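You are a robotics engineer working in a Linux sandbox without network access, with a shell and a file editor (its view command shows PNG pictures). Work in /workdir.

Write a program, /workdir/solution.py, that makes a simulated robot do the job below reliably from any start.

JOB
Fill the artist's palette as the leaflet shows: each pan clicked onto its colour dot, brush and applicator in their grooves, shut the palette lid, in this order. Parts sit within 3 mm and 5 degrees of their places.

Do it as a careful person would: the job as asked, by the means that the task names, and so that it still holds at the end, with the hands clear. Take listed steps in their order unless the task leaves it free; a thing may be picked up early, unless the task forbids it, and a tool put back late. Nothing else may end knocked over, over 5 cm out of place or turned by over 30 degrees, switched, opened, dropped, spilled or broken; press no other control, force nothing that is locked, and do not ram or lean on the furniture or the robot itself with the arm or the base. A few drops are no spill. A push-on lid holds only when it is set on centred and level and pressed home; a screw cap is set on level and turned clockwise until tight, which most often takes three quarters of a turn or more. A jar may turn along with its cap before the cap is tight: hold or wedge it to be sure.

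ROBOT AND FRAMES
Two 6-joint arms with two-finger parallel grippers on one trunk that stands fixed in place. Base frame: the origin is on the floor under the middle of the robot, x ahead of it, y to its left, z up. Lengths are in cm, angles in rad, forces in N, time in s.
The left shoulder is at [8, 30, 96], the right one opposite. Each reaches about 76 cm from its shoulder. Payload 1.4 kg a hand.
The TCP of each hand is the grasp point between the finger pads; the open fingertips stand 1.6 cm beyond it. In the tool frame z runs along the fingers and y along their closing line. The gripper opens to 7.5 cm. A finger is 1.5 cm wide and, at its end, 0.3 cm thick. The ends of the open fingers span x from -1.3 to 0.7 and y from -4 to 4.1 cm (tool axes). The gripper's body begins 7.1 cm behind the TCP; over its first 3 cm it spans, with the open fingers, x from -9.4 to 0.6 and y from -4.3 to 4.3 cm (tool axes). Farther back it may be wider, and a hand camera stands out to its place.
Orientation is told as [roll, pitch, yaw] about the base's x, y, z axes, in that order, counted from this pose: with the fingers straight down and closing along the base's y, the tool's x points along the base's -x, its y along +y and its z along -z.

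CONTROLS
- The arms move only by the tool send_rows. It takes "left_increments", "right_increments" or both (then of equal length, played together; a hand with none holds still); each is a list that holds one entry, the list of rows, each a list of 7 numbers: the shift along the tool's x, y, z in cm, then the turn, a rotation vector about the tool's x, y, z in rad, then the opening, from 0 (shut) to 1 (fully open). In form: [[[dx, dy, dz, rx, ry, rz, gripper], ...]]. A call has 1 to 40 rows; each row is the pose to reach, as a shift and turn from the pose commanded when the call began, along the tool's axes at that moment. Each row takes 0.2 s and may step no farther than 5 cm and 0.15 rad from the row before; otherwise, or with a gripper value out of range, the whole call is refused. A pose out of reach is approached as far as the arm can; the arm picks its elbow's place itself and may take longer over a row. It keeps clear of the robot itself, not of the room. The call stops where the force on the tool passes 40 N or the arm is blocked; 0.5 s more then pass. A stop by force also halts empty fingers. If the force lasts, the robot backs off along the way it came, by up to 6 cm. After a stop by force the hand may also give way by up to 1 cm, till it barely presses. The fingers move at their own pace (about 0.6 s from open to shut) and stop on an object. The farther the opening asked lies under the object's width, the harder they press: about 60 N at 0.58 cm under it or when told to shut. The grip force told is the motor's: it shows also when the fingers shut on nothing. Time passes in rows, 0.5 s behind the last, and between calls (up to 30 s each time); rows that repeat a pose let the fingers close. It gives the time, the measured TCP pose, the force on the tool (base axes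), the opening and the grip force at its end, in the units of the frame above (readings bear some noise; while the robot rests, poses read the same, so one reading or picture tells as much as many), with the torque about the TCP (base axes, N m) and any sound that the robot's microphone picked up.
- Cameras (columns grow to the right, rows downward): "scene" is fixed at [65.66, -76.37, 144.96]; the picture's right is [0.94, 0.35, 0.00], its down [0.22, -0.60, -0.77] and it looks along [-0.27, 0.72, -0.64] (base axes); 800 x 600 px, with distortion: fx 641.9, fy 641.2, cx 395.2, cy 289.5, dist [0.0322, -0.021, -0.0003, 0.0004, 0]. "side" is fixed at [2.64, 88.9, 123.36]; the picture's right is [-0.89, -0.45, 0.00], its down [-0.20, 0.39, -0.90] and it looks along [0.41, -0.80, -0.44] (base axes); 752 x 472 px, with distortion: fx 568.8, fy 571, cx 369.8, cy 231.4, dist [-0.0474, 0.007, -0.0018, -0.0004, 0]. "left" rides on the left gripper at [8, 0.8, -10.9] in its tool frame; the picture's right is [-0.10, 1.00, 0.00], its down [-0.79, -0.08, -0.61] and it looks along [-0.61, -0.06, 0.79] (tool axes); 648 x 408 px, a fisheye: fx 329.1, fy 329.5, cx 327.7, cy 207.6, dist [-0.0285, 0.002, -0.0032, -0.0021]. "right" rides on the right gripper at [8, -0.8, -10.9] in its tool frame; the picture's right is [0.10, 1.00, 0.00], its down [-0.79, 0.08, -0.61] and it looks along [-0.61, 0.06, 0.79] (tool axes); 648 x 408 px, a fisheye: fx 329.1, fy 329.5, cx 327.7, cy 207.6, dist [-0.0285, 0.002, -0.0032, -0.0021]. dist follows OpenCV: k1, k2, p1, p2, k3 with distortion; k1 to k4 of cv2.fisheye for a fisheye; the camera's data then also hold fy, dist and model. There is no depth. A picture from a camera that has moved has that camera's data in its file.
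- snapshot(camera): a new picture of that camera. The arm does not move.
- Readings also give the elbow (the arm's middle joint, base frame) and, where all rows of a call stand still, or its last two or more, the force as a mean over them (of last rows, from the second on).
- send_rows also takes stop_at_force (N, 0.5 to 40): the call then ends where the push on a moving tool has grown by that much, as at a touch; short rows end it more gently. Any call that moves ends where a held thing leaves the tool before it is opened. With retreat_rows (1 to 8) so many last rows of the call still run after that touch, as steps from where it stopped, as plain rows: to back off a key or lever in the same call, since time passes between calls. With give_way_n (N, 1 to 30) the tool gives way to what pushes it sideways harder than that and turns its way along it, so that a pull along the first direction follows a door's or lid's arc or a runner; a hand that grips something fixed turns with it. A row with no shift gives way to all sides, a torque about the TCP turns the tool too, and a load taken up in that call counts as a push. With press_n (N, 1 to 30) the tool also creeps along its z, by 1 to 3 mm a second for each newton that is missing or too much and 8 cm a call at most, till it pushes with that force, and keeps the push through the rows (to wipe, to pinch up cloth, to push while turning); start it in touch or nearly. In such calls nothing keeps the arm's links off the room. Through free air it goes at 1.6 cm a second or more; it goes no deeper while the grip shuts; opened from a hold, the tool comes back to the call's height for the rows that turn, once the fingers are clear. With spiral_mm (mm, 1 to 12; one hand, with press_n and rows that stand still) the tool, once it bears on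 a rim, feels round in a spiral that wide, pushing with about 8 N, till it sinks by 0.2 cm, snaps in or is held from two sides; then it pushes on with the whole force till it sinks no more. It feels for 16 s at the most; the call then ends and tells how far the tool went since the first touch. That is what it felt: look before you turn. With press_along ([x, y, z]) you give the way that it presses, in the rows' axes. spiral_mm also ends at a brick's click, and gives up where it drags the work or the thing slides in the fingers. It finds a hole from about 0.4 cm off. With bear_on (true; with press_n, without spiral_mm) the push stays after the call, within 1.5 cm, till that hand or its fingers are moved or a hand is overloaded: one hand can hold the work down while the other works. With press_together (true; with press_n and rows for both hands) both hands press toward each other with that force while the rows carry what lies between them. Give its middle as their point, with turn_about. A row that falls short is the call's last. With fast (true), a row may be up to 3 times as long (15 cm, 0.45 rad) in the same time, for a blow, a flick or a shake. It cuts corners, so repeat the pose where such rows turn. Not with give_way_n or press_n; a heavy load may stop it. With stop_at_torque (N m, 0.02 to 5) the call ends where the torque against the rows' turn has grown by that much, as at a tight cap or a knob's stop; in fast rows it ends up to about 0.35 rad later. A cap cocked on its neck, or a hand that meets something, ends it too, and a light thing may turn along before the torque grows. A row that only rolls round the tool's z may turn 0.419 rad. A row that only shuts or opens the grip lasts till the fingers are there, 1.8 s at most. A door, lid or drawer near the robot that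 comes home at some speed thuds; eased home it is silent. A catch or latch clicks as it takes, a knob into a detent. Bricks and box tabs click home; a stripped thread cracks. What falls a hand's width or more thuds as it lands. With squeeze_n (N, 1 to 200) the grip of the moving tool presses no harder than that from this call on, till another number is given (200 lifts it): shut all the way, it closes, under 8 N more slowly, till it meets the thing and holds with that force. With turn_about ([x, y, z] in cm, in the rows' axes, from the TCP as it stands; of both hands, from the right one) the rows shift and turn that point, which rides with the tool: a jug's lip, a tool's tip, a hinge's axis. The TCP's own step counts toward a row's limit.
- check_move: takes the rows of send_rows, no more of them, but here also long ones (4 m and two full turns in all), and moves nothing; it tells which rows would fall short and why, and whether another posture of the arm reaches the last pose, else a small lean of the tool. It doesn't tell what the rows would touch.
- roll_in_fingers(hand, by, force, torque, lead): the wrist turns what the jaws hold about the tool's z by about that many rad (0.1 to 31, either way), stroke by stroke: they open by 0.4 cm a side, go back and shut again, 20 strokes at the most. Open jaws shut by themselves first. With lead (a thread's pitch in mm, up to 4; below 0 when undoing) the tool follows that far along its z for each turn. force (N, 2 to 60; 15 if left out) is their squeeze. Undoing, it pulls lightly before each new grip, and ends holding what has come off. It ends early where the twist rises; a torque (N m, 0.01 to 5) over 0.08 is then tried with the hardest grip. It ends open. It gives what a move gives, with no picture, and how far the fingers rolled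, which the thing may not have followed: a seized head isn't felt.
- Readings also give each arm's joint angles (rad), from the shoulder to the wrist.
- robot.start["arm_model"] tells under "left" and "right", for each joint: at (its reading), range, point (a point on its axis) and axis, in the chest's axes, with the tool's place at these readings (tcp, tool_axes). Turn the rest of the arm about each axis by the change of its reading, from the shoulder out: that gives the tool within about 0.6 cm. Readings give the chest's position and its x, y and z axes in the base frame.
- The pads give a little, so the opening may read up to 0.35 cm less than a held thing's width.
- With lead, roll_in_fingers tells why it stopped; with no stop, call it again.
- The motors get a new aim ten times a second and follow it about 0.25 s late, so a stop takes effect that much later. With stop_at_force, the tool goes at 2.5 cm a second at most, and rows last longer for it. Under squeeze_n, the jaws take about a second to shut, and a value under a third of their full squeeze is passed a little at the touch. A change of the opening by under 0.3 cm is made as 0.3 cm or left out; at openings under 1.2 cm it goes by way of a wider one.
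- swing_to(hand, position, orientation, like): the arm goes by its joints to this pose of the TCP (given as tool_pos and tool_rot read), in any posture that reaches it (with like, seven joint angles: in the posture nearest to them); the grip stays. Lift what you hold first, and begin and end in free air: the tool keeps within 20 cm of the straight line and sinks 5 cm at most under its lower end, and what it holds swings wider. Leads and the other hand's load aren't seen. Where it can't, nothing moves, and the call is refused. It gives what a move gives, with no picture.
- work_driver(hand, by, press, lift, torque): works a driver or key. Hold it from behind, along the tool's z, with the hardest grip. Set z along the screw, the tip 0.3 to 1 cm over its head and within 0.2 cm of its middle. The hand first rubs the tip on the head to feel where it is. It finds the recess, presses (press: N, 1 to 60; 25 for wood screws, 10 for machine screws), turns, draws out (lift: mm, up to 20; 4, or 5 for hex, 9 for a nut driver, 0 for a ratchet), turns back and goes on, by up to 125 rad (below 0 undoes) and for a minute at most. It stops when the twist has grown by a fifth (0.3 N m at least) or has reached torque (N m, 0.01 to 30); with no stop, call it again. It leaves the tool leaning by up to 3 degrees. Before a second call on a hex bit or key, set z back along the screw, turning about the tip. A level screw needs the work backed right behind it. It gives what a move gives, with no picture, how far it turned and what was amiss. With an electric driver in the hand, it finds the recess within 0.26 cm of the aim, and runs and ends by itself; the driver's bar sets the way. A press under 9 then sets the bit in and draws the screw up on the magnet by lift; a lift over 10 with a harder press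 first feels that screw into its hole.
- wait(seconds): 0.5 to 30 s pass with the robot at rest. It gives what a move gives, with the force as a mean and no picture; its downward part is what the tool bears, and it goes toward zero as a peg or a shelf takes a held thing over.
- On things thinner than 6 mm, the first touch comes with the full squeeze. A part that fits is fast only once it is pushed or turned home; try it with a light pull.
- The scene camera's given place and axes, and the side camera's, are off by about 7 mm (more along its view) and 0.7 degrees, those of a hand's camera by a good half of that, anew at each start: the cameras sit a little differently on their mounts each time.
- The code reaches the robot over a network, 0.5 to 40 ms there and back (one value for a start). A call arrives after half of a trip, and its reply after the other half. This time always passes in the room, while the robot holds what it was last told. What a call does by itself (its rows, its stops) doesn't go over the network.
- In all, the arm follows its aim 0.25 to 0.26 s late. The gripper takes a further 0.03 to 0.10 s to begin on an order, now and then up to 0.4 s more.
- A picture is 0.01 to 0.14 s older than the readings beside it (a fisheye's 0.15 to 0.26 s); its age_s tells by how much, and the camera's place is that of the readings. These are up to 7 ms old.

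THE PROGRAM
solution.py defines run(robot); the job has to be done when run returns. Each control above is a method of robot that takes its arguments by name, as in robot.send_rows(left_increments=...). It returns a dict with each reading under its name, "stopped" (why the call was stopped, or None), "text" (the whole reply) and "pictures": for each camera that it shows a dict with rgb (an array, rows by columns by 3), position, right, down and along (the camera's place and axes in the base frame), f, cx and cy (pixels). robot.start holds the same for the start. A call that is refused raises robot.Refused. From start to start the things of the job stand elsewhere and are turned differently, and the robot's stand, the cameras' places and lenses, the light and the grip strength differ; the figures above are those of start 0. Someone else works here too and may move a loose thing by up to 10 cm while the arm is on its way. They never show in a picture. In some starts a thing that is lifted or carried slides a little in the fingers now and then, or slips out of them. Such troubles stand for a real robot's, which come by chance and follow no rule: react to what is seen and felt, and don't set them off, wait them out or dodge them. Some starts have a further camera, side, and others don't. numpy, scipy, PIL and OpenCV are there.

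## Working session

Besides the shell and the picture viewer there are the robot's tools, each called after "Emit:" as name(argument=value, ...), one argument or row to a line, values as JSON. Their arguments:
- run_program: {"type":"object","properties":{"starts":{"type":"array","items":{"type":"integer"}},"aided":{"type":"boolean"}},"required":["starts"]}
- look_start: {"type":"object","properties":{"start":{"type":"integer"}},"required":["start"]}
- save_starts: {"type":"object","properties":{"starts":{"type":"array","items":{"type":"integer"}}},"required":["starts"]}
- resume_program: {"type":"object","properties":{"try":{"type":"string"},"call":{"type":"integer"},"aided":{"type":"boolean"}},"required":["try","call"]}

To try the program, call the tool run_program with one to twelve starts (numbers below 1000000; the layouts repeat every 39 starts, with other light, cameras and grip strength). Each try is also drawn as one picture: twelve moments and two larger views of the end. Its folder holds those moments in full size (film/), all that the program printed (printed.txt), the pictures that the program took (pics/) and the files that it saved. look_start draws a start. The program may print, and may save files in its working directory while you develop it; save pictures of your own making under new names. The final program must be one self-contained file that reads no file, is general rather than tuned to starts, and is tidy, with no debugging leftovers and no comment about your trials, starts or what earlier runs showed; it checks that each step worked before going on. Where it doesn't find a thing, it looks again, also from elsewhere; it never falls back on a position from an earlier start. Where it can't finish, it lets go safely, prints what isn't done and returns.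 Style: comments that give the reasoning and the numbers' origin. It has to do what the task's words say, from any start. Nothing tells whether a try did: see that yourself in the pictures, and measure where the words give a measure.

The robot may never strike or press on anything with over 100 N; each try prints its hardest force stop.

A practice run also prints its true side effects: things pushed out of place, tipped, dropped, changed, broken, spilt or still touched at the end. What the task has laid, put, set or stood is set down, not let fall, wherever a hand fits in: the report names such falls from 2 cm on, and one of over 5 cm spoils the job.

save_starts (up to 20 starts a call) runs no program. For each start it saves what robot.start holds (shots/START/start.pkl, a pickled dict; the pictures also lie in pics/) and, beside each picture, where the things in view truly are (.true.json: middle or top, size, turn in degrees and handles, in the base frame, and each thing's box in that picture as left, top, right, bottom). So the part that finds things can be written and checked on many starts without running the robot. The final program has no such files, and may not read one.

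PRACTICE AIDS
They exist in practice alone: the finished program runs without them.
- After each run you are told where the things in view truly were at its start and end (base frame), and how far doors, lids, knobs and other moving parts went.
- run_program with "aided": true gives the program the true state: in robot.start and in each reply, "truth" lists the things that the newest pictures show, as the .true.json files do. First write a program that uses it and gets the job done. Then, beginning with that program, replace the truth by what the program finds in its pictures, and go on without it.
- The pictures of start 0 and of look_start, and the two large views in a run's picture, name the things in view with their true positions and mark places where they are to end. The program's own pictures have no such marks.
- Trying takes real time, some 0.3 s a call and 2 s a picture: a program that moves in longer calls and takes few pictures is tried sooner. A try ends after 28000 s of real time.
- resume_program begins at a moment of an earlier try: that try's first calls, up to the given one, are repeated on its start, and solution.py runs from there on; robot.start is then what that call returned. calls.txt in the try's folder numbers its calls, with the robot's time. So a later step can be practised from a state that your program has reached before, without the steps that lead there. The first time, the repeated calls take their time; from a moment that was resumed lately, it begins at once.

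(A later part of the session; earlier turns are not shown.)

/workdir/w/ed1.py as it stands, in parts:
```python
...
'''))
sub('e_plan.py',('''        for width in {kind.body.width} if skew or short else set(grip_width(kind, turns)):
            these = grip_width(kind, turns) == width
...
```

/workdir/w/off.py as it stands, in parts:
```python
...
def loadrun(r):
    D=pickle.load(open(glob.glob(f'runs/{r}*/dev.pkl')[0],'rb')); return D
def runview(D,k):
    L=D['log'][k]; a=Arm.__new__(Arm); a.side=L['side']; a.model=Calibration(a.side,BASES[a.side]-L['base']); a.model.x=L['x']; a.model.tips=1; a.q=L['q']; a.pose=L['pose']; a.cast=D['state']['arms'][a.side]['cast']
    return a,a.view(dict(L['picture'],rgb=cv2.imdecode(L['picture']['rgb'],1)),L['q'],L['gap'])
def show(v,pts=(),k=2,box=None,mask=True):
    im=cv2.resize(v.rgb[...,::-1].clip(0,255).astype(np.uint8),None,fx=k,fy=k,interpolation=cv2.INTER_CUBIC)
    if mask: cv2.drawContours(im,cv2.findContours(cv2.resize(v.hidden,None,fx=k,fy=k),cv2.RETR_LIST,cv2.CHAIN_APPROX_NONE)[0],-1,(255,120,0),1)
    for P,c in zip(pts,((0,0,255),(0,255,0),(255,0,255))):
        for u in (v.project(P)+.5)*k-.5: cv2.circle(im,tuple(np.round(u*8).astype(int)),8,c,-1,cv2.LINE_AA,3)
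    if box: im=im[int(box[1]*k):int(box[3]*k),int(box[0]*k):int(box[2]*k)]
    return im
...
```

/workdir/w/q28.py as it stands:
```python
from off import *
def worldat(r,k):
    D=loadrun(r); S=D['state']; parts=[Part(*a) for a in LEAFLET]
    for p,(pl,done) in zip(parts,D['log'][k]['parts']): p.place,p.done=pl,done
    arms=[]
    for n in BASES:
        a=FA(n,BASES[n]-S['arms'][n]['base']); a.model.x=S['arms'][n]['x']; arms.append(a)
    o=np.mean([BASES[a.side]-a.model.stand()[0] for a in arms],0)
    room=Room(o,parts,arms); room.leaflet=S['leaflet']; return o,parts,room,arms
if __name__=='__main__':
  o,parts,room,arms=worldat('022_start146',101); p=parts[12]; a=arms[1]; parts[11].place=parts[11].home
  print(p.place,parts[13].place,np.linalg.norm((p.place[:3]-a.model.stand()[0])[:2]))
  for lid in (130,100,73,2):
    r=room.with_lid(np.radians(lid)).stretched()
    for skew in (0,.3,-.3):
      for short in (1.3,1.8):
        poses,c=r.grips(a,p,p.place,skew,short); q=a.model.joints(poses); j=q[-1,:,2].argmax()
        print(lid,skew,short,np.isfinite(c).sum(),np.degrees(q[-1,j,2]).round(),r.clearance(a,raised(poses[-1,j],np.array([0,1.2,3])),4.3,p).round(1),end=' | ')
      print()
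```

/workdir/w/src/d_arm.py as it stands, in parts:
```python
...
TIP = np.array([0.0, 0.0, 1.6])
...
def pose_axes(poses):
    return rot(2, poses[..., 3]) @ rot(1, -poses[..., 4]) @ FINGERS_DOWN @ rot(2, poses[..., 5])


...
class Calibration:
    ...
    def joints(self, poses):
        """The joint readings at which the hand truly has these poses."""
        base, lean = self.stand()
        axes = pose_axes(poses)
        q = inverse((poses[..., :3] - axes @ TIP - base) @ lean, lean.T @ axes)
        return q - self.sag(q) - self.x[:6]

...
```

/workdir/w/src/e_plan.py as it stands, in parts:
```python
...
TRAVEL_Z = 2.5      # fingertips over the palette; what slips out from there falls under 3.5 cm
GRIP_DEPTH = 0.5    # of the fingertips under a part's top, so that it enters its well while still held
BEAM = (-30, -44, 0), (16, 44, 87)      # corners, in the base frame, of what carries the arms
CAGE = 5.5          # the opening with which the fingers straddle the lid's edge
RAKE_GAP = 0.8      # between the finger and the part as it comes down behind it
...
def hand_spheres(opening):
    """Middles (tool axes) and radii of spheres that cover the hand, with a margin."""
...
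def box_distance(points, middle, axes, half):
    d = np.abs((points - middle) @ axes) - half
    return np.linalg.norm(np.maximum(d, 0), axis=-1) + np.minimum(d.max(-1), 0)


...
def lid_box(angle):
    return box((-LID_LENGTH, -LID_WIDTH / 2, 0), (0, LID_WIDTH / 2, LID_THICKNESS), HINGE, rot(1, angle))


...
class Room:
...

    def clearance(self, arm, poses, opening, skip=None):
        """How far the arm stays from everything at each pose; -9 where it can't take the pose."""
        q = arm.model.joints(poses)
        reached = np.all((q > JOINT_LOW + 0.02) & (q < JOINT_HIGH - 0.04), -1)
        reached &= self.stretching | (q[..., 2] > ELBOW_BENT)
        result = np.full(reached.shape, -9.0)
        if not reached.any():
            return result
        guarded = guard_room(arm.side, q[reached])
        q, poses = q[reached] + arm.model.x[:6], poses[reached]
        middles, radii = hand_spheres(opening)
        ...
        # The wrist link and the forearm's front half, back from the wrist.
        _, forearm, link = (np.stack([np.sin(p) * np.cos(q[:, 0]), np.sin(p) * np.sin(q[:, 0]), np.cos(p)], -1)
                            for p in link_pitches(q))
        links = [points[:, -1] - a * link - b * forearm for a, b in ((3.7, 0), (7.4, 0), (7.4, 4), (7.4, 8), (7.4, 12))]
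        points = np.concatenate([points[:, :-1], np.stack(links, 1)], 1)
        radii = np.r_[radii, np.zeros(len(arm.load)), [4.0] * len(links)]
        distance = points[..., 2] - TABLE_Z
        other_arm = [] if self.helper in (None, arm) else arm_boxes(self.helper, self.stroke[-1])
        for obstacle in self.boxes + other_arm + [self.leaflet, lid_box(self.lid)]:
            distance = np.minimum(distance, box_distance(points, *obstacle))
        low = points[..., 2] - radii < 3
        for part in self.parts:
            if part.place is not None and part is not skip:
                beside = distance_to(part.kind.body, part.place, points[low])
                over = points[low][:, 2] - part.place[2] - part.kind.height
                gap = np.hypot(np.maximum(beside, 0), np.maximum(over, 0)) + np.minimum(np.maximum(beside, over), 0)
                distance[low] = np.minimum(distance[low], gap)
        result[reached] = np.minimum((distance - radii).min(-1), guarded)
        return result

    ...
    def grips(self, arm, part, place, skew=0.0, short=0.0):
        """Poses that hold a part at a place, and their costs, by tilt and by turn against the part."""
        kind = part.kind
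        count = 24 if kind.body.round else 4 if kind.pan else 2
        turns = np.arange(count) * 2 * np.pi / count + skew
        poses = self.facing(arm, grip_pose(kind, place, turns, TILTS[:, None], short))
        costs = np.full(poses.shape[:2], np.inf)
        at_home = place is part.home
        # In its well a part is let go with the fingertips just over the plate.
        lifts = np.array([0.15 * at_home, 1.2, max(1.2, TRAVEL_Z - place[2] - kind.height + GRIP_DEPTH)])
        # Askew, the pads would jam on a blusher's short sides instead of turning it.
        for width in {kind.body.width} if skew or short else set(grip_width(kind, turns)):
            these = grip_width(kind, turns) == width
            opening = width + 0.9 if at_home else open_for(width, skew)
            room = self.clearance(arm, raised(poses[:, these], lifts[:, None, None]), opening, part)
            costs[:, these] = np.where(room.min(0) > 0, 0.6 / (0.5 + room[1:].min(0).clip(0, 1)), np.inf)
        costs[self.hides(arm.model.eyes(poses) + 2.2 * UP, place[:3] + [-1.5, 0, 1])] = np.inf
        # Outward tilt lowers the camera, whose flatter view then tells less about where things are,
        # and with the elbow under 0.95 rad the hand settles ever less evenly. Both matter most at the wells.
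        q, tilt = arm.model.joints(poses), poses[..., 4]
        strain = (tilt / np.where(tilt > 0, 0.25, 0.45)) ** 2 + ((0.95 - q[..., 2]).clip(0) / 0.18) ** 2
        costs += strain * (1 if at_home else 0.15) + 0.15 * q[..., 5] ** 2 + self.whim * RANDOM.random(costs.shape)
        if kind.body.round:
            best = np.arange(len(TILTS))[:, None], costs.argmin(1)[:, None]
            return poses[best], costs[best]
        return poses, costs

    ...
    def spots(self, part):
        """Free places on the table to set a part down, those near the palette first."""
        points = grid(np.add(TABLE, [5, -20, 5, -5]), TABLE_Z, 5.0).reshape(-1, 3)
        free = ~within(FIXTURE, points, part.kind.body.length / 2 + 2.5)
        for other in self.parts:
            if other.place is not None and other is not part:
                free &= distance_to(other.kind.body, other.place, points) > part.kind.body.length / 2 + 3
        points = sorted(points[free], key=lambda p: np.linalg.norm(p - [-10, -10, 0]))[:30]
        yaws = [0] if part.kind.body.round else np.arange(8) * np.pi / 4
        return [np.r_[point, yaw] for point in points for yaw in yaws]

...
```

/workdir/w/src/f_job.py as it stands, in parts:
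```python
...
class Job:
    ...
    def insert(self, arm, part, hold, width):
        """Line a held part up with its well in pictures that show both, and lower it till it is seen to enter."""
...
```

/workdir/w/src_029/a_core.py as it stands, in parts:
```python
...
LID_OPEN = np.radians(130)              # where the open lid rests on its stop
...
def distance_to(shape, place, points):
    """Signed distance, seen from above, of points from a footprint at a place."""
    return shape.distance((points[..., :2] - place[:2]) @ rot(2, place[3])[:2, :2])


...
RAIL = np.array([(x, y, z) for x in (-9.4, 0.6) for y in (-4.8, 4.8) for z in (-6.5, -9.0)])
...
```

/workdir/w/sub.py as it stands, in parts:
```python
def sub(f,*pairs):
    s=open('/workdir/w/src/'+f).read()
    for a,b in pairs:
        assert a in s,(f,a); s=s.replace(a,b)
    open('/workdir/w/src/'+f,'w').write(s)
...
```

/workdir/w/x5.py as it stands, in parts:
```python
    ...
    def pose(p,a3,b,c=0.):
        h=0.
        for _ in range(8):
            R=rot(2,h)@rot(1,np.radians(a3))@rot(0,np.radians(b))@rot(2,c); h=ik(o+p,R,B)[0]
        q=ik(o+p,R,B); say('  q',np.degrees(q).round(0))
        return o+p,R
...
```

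```bash
cd /workdir; python - <<'E'
import sys; sys.path.insert(0,'w')
from off import *
D=loadrun('033_start213'); last=None
for k,L in enumerate(D['log'][:47]):
    t=L['truth']; v=[t.get(n+' eye shadow pan') for n in ('cream','beige','orange','brown')]
    if all(v) and k>19:
        s=' '.join(str(np.array(x[0]))+str(x[2]) for x in v)
        print(k,L['side'],round(L['t']),L['load']>0,L['pose'].round(2),s if s!=last else '')
        last=s
E
grep -n "^~*[a-z]* pan:\|^~*lid\|^lid\|HEARD\|STOP" runs/033_start213/dev.txt | cut -c1-150 | head -16
```

```text
20 right 183 False [  4.02 -43.3   17.43  -1.22  -0.24   0.  ] [24.4 12.3 74.5]0 [64.4 -5.3 74.5]0 [42.7 29.5 74.5]0 [ 35.5 -29.   74.5]0
21 left 195 False [-18.93  -7.49   1.9   -0.79  -0.05   0.  ] 
22 left 208 True [ 4.08  0.22  0.84 -1.05 -0.05  0.  ] [47.4 19.7 76.2]0 [64.4 -5.3 74.5]0 [42.7 29.5 74.5]0 [ 35.5 -29.   74.5]0
23 left 224 True [ 4.13  0.27  0.82 -1.04 -0.05  0.  ] [47.4 19.8 76. ]0 [64.4 -5.3 74.5]0 [42.7 29.5 74.5]0 [ 35.5 -29.   74.5]0
24 left 226 True [ 4.13  0.27  0.18 -1.04 -0.05  0.  ] [47.5 19.8 75.6]0 [64.4 -5.3 74.5]0 [42.7 29.5 74.5]0 [ 35.5 -29.   74.5]0
25 left 230 False [ 4.13  0.27  3.   -1.04 -0.05  0.  ] 
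26 right 258 False [ 21.09 -24.91   1.9    1.05   0.84  -0.  ] [47.5 19.8 75.5]0 [64.4 -5.3 74.5]0 [42.7 29.5 74.5]0 [ 35.5 -29.   74.5]0
27 left 311 False [-19.04   0.04   1.9   -0.79  -0.05   0.  ] [47.4 19.9 75.5]1 [23.8 20.4 74.5]0 [42.7 29.5 74.5]0 [ 35.5 -29.   74.5]0
28 left 328 True [ 4.19 -4.18  0.88 -1.05 -0.05  0.  ] [47.4 19.9 75.5]1 [47.5 15.5 76.2]0 [42.7 29.5 74.5]0 [ 35.5 -29.   74.5]0
29 left 343 True [ 4.18 -4.06  0.99 -1.04 -0.05  0.  ] [47.4 19.9 75.5]1 [47.3 15.7 76.3]0 [42.7 29.5 74.5]0 [ 35.5 -29.   74.5]0
30 left 356 True [ 4.17 -4.03  1.01 -1.04 -0.05  0.  ] [47.4 19.9 75.5]1 [47.4 15.7 76.4]1 [42.7 29.5 74.5]0 [ 35.5 -29.   74.5]0
31 left 359 True [ 4.17 -4.03  0.13 -1.04 -0.05  0.  ] [47.4 19.9 75.5]1 [47.4 15.7 75.6]1 [42.7 29.5 74.5]0 [ 35.5 -29.   74.5]0
32 left 362 False [ 4.17 -4.03  3.   -1.04 -0.05  0.  ] 
33 left 377 False [-0.59  9.72  1.9   0.    0.    0.  ] [47.4 19.9 75.5]1 [47.4 15.7 75.5]1 [42.7 29.5 74.5]0 [ 35.5 -29.   74.5]0
34 left 398 True [ 4.21 -8.42  0.8  -1.05  0.    0.  ] [47.4 19.9 75.5]1 [47.4 15.7 75.5]1 [47.4 11.4 76.4]0 [ 35.5 -29.   74.5]0
35 left 414 True [ 4.29 -8.36  0.9  -1.05  0.    0.  ] [47.4 19.9 75.5]1 [47.4 15.7 75.5]1 [47.6 11.5 76.5]0 [ 35.5 -29.   74.5]0
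36 left 423 True [ 4.27 -8.32  0.89 -1.05  0.    0.  ] [47.4 19.9 75.5]1 [47.4 15.7 75.5]1 [47.5 11.5 76.4]0 [ 35.5 -29.   74.5]0
37 left 426 True [ 4.27 -8.32 -0.02 -1.05  0.    0.  ] [47.4 19.9 75.5]1 [47.4 15.7 75.5]1 [47.5 11.5 75.6]0 [ 35.5 -29.   74.5]0
38 left 430 False [ 4.27 -8.32  3.   -1.05  0.    0.  ] [47.4 19.9 75.5]1 [47.4 15.7 75.5]1 [47.5 11.5 75.6]1 [ 35.5 -29.   74.5]0
39 right 451 False [ -8.22 -48.78   1.9    0.    -0.26   0.  ] [47.4 19.9 75.5]1 [47.4 15.7 75.5]1 [47.5 11.5 75.5]1 [ 35.5 -29.   74.5]0
40 right 465 True [  4.12 -12.29   0.88  -1.31  -0.26   0.  ] [47.4 19.9 75.5]1 [47.4 15.7 75.5]1 [47.5 11.5 75.5]1 [47.6  7.  76.2]1
41 right 481 True [  4.14 -12.16   0.99  -1.31  -0.26   0.  ] [47.4 19.9 75.5]1 [47.4 15.7 75.5]1 [47.5 11.5 75.5]1 [47.4  7.3 76.1]0
42 right 484 True [  4.14 -12.16   0.38  -1.31  -0.26   0.  ] [47.4 19.9 75.5]1 [47.4 15.7 75.5]1 [47.5 11.5 75.5]1 [47.5  7.3 75.6]0
43 right 487 False [  4.14 -12.16   3.    -1.31  -0.26   0.  ] [47.4 19.9 75.5]1 [47.4 15.7 75.5]1 [47.5 11.5 75.5]1 [47.5  7.3 75.6]1
44 right 503 False [ -9.7  -53.79   1.9   -0.26   0.    -0.  ] [47.4 19.9 75.5]1 [47.4 15.7 75.5]1 [47.5 11.5 75.5]1 [47.5  7.3 75.5]1
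45 left 538 False [-19.   -10.     1.9   -1.05   0.     0.  ] 
46 left 552 True [-0.06  0.02  0.72 -0.26  0.    0.  ] 
74:cream pan: left [-19.  -7.] tilt -3 skew 0.00 to home t=86
100:~HEARD snap t=236.4
102:beige pan: right [ 21. -25.] tilt 48 skew 0.00 to [-19.05   0.19] t=187
113:beige pan: left [-19.   0.] tilt -3 skew 0.00 to home t=248
147:~HEARD snap t=368.8
149:orange pan: left [-1. 10.] tilt 0 skew 0.00 to home t=371
183:~HEARD snap t=436.0
185:brown pan: right [ -8. -49.] tilt -15 skew 0.00 to home t=304
211:~HEARD snap t=493.5
213:pink pan: right [-10. -54.] tilt 0 skew 0.00 to [-19. -10.] t=496
220:pink pan: left [-19. -10.] tilt 0 skew 0.00 to home t=445
246:~HEARD snap t=580.5
248:red pan: left [-13.  21.] tilt 0 skew 0.00 to home t=583
272:~HEARD snap t=625.2
274:purple pan: right [ 14. -43.] tilt -12 skew 0.00 to home t=530
300:~HEARD snap t=682.0
```

```bash
cd /workdir/w; cat > r3.py <<'E'
from q28 import *
o,parts,room,arms=worldat('033_start213',26); D=loadrun('033_start213'); L=D['log'][26]; a=arms[1]
print(parts[1].place, D['log'][27]['parts'][1])
for z in (2.5,1.9,1.2,0.4,-0.45):
    p=L['pose'].copy(); p[2]=z
    m,r=hand_spheres(4.2); pts=p[:3]+(m-TIP)@pose_axes(p).T; d=box_distance(pts,*lid_box(LID_OPEN))-r
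    rail=p[:3]+(RAIL-TIP)@pose_axes(p).T
    print(z,room.clearance(a,p[None],4.2,parts[1]),d.min().round(2),m[d.argmin()],box_distance(rail,*lid_box(LID_OPEN)).min().round(2), a.model.joints(p))
E
python r3.py; sed -n 102,113p ../runs/033_start213/dev.txt | cut -c1-160; cd ..; python - <<'E'
import sys; sys.path.insert(0,'w')
from off import *
D=loadrun('033_start213'); a,v=runview(D,26)
m,ax,h=lid_box(LID_OPEN); t=np.linspace(-1,1,40)
P=np.array([m+ax@(h*np.array(c)) for s in t for c in ((s,-1,-1),(s,-1,1),(-1,s,1),(-1,s,-1))])
cv2.imwrite('w/m.png',show(v,[P],2,mask=False))
E
```

```text
[ 20.986 -25.083  -1.4     0.   ] (array([-19.   ,   0.   ,  -1.4  ,   0.785]), False)
2.5 [0.255] 0.26 [-9.6  2.4 -5. ] 2.04 [ 0.295  1.145  0.972  0.306 -0.541 -0.614]
1.9 [-0.198] -0.2 [-9.6  2.4 -5. ] 1.65 [ 0.295  1.155  0.976  0.291 -0.541 -0.614]
1.2 [-0.268] -0.27 [-9.6  2.4 -5. ] 1.2 [ 0.295  1.168  0.98   0.275 -0.541 -0.614]
0.4 [0.169] 0.17 [-8.4  3.7 -7.7] 0.69 [ 0.295  1.183  0.983  0.257 -0.541 -0.614]
-0.45 [0.078] 0.08 [-8.4  3.7 -7.7] 0.14 [ 0.295  1.2    0.985  0.238 -0.541 -0.614]
beige pan: right [ 21. -25.] tilt 48 skew 0.00 to [-19.05   0.19] t=187
~  settle err [ 0.12 -0.11  0.57 -0.04] lag [ 0.28  0.5  -0.3  -0.    0.43  0.23]
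~  picture 26 t=258 real=253
~  spot moved [-0.05 -0.14 -0.    0.  ] [vs truth [-0.22 -0.18  0.05] tilt 0]
~  settle err [ 0.65  0.15  1.19 -0.03] lag [0.45 1.05 0.56 0.15 0.87 0.01]
~  settle err [-0.42 -0.26 -0.55  0.08] lag [ 0.4   1.18 -0.3  -0.04  0.33  0.53]
~  settle err [-0.16 -0.13 -0.52 -0.23] lag [ 0.5   0.56  0.05 -0.43  0.36  0.31]
~  settle err [ 0.07 -0.11  0.33 -0.2 ] lag [ 0.58  1.01 -0.08 -0.61  0.22  0.27]
~  settle err [ 0.02 -0.06 -0.02  0.11] lag [ 0.69  0.85  0.24 -0.9   0.41  0.41]
~  gripped gap 2.48 miss [ 0.31  0.   -0.45]
~  settle err [-0.53 -0.01 -0.37 -0.01] lag [ 0.11  0.66 -0.61 -0.04  0.13 -0.19]
beige pan: left [-19.   0.] tilt -3 skew 0.00 to home t=248
```

View /workdir/w/m.png

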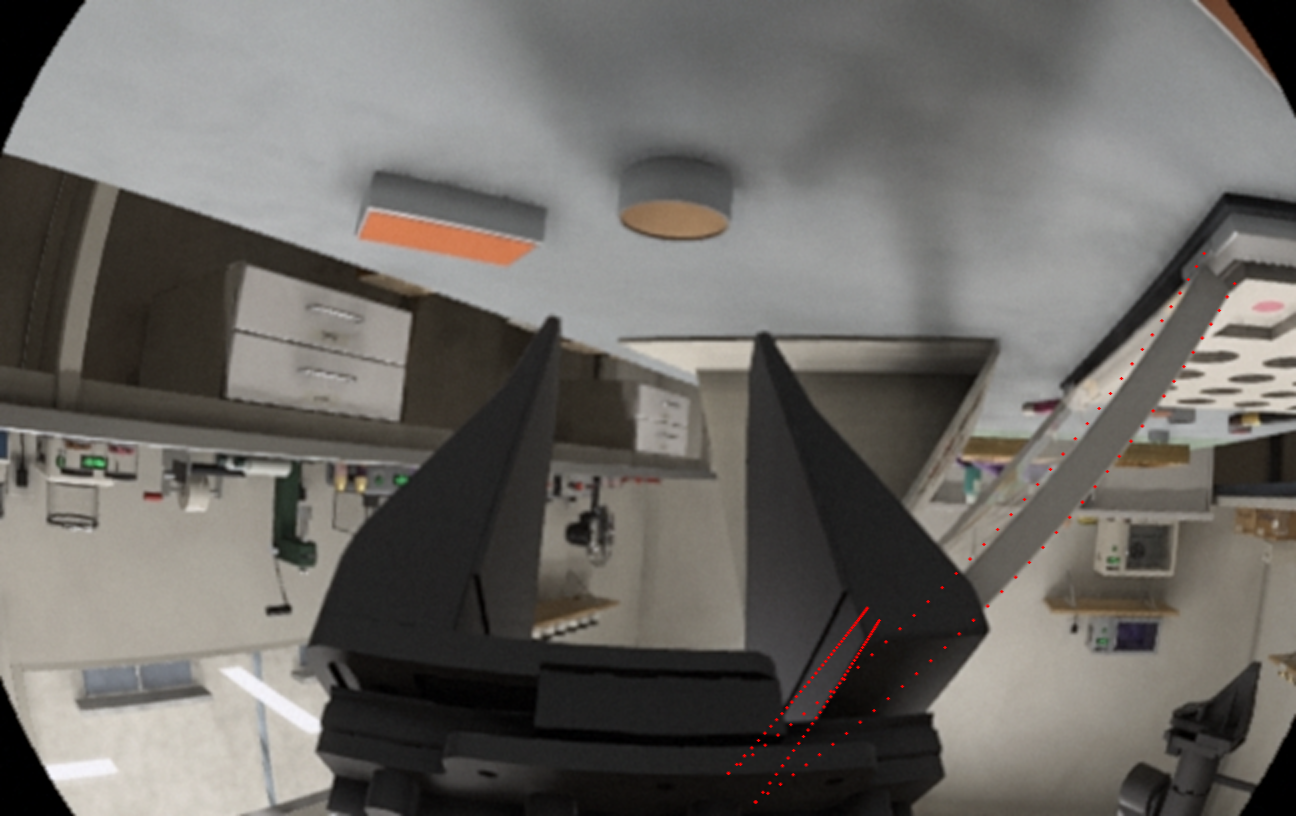

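```bash
cd /workdir/w; cat > ed3.py <<'E'
from sub import *
sub('e_plan.py',('''    def clearance(self, arm, poses, opening, skip=None):
        """How far the arm stays from everything at each pose; -9 where it can't take the pose."""
''','''    def clearance(self, arm, poses, opening, part=None):
        """How far the arm stays from everything but the part that it works on; -9 where it can't take a pose."""
'''),
('''        for obstacle in self.boxes + other_arm + [self.leaflet, lid_box(self.lid)]:
            distance = np.minimum(distance, box_distance(points, *obstacle))
''','''        for obstacle in self.boxes + other_arm + [self.leaflet]:
            distance = np.minimum(distance, box_distance(points, *obstacle))
        distance = np.minimum(distance, box_distance(points, *lid_box(self.lid)) - (LID_BERTH if part else 0))
'''),
('''        for part in self.parts:
            if part.place is not None and part is not skip:
                beside = distance_to(part.kind.body, part.place, points[low])
                over = points[low][:, 2] - part.place[2] - part.kind.height
''','''        for other in self.parts:
            if other.place is not None and other is not part:
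                beside = distance_to(other.kind.body, other.place, points[low])
                over = points[low][:, 2] - other.place[2] - other.kind.height
'''),
('''CAGE = 5.5 ''','''LID_BERTH = 0.7     # extra room while settling on a part: a touch on the open lid levers the palette out of its nest
CAGE = 5.5 '''),
('''        lifts = np.array([0.15 * at_home, 1.2, max(1.2, TRAVEL_Z - place[2] - kind.height + GRIP_DEPTH)])
''','''        lifts = np.r_[0.15 * at_home, np.linspace(1.2, max(1.2, TRAVEL_Z - place[2] - kind.height + GRIP_DEPTH), 3)]
'''))
E
python ed3.py; python p8.py > p8_new.txt; diff <(cut -d' ' -f1,3- p8_all.txt) <(cut -d' ' -f1,3- p8_new.txt) | grep '^[<>]' | sort -k2,2n -s | cut -c1-260
```

```text
< 1 tilt9 relay12 relay39/-0/0.2 relay6/0/0.1
> 1 tilt9 relay12 relay39/-0/0.2 relay9/0/0.2
< 2 tilt30 LID85 relay48 LID130 relay15 relay39 relay0 relay15 relay-6/0/0.9 relay18/0/0.3
> 2 tilt30 LID73 relay48 LID130 relay15 relay39 relay0 relay15 relay-6/0/0.9 relay18/0/0.3
< 4 tilt6 relay-6/0/0.1
> 4 tilt3 relay-6/0/0.1
< 6 tilt27 relay42 relay6 relay33 LID14r relay33 LID130 relay27 relay6/0/0.1
> 6 tilt27 relay42 relay6 relay33 LID14r relay30 LID130 relay27 relay6/0/0.1
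< 7 tilt30 relay6 relay12 relay45
> 7 tilt30 relay6 relay12 relay51
< 10 tilt3 relay45 LID73 relay51 LID130
> 10 tilt3 relay48 LID73 [green pan [17. -5.] l rake [-3. -0.] [-24.  28.  60.]] relay45 LID130
< 11 tilt18 relay42 relay24 relay15 LID14r [blue pan [16. -6.] l rake [-3. -1.] [  -0.   34. -101.]] relay36 LID130 relay45/17/0.2 relay15/0/0.3 relay-15/-17/0.3
> 11 tilt18 relay42 relay24 relay15 LID14r [blue pan [16. -6.] l rake [-3. -0.] [ 10.  34. -83.]] relay45 LID130 [pink blusher [ 13. -26.] r rake [ 3. -1.] [ 60.  50. -22.]] relay45/17/1.1 relay15/0/0.3 relay-15/-17/0.3
< 12 tilt33 relay48 relay9 relay6 relay12 relay33/-0/0.3
> 12 tilt33 relay51 relay9 relay6 relay27 relay12 relay33/-0/0.3
< 18 tilt15 relay51 relay0 relay51/0/0.2 relay27/-0/0.3
> 18 tilt15 LID100 relay36 LID130 relay0 relay51/0/0.2 relay30/0/0.3
< 21 tilt3 LID100 relay30 LID130 LID85 relay33 LID130
> 21 tilt3 LID100 relay33 LID130 LID85 relay39 LID130
< 23 tilt6 relay39 relay6 relay33 LID100 [orange blusher [ 22. -22.] r rake [-4.  3.] [48. 64. 67.]] relay48/0/0.2 LID130
> 23 tilt6 relay39 relay6 relay39 LID85 [orange blusher [ 22. -22.] r rake [-4.  0.] [ 11.  43. 101.]] relay48/0/0.2 LID130
< 24 tilt18 relay0 LID85 relay27 LID130 relay51
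> 24 tilt18 relay0 LID85 relay27 LID130 LID100 relay51 LID130
< 26 tilt33 relay3 relay39 LID14l [purple pan [ 21. -23.] r rake [-4.  1.] [ 28.  63. -67.]] relay51 LID130 LID14r [yellow pan [ 19. -14.] l rake [1. 3.] [-36.  59.  56.]] FAIL yellow pan [ 20. -12.] LID130 relay36 relay27/-0/0.3 relay18/0/0.3
> 26 tilt33 relay3 relay39 LID14l [purple pan [ 21. -23.] r rake [-4.  1.] [ 28.  63. -64.]] relay51 LID130 LID14r [yellow pan [ 19. -14.] l rake [1. 3.] [-35.  59.  59.]] FAIL yellow pan [ 20. -12.] LID130 relay36 relay27/-0/0.3 relay18/0/0.3
< 27 tilt6 relay6 relay0 LID14r [purple pan [ 20. -16.] l rake [-3. -1.] [-16.  42.  56.]] relay39 LID130 relay9/-0/0.2 relay24/0/0.3 relay3/-0/0.1
> 27 tilt6 relay6 relay0 LID14r [purple pan [ 20. -16.] l rake [-3.  2.] [ 12.  45. -53.]] relay36 LID130 relay9/-0/0.2 relay24/0/0.3 relay3/-0/0.1
< 28 tilt33 relay9 relay6 relay6 LID85 relay48 LID130 relay48/0/0.2
> 28 tilt33 relay9 relay6 relay6 LID73 relay48 LID130 relay48/0/0.2
< 31 tilt9 relay0 relay39
> 31 tilt12 relay0 relay39
< 32 tilt9 relay-6/0/0.1
> 32 tilt3 relay-6/0/0.1
< 36 tilt3 relay39 relay0 LID73 relay51 LID130 relay24/-0/0.3 relay39/0/1.2 relay-3/0/0.1
> 36 tilt3 relay39 relay0 LID14l relay36 LID130 relay24/-0/0.3 relay39/0/1.2 relay-3/0/0.1
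< 37 tilt12 relay9
> 37 tilt12 relay9 LID85 relay-27 LID130
< 38 tilt6 relay18 relay9/0/1.2
> 38 tilt6 relay18 relay15/-0/1.3
```

```bash
cd /workdir && ls && ls w w/src && wc -l w/src/*.py && grep -n "LID_BERTH" w/src/*.py
```

```text
pics
runs
shots
solution.py
start0
w
w:
BB.pkl
FX.pkl
O.pkl
R.npy
T.pkl
ba.py
ba0.pkl
blush.pkl
build.py
c0.png
c1.png
calA.pkl
calA.py
calB.py
colst.py
dead.py
devlib.py
e0.py
e1.py
e2.py
e3.py
e4.py
e5.py
e6.py
e7.py
e8.py
e9.py
ed.py
ed1.py
ed2.py
ed20.py
ed21.py
ed22.py
ed3.py
ed30.py
ed31.py
ed32.py
ed4.py
ed40.py
ed5.py
ed6.py
ed7.py
ed8.py
far.py
fing.py
first.pkl
fk0.py
geo.py
gr.py
kin0.py
lay.py
leaf.txt
lg.sh
lid2.py
lid3.py
lidm.py
m.png
m0.png
m1.png
mont.py
off.py
org.py
p1.py
p10.py
p11.py
p12.py
p13.py
p14.py
p15.py
p16.py
p17.py
p18.py
p19.py
p2.py
p3.py
p4.py
p5.py
p6.py
p7.py
p8.py
p8_all.txt
p8_new.txt
p9.py
pal.py
palpos.pkl
q1.py
q10.py
q11.py
q12.py
q13.py
q14.py
q15.py
q16.py
q17.py
q18.py
q19.py
q2.py
q20.py
q21.py
q22.py
q23.py
q24.py
q25.py
q26.py
q27.py
q28.py
q29.py
q3.py
q30.py
q31.py
q32.py
q33.py
q34.py
q35.py
q36.py
q37.py
q38.py
q39.py
q4.py
q5.py
q6.py
q7.py
q8.py
q9.py
r1.py
r2.py
r3.py
rim.py
round.pkl
src
src_013
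src_016
src_017
src_019
src_024
src_029
stat.py
stk.py
sub.py
t1.pkl
t1.py
t10.py
t11.py
t2.py
t3.py
t4.py
t5.py
t6.py
t7.py
t8.py
t9.py
v1.py
v2.py
x1.py
x2.py
x3.py
x4.py
x5.py
x6.py
x7.py
x8.py
xlib.py

w/src:
a_core.py
b_vision.py
c_detect.py
d_arm.py
e_plan.py
f_job.py
z_run.py
   256 w/src/a_core.py
   333 w/src/b_vision.py
   225 w/src/c_detect.py
   233 w/src/d_arm.py
   423 w/src/e_plan.py
   651 w/src/f_job.py
     9 w/src/z_run.py
  2130 total
w/src/e_plan.py:6:LID_BERTH = 0.7     # extra room while settling on a part: a touch on the open lid levers the palette out of its nest
w/src/e_plan.py:139:        distance = np.minimum(distance, box_distance(points, *lid_box(self.lid)) - (LID_BERTH if part else 0))
```

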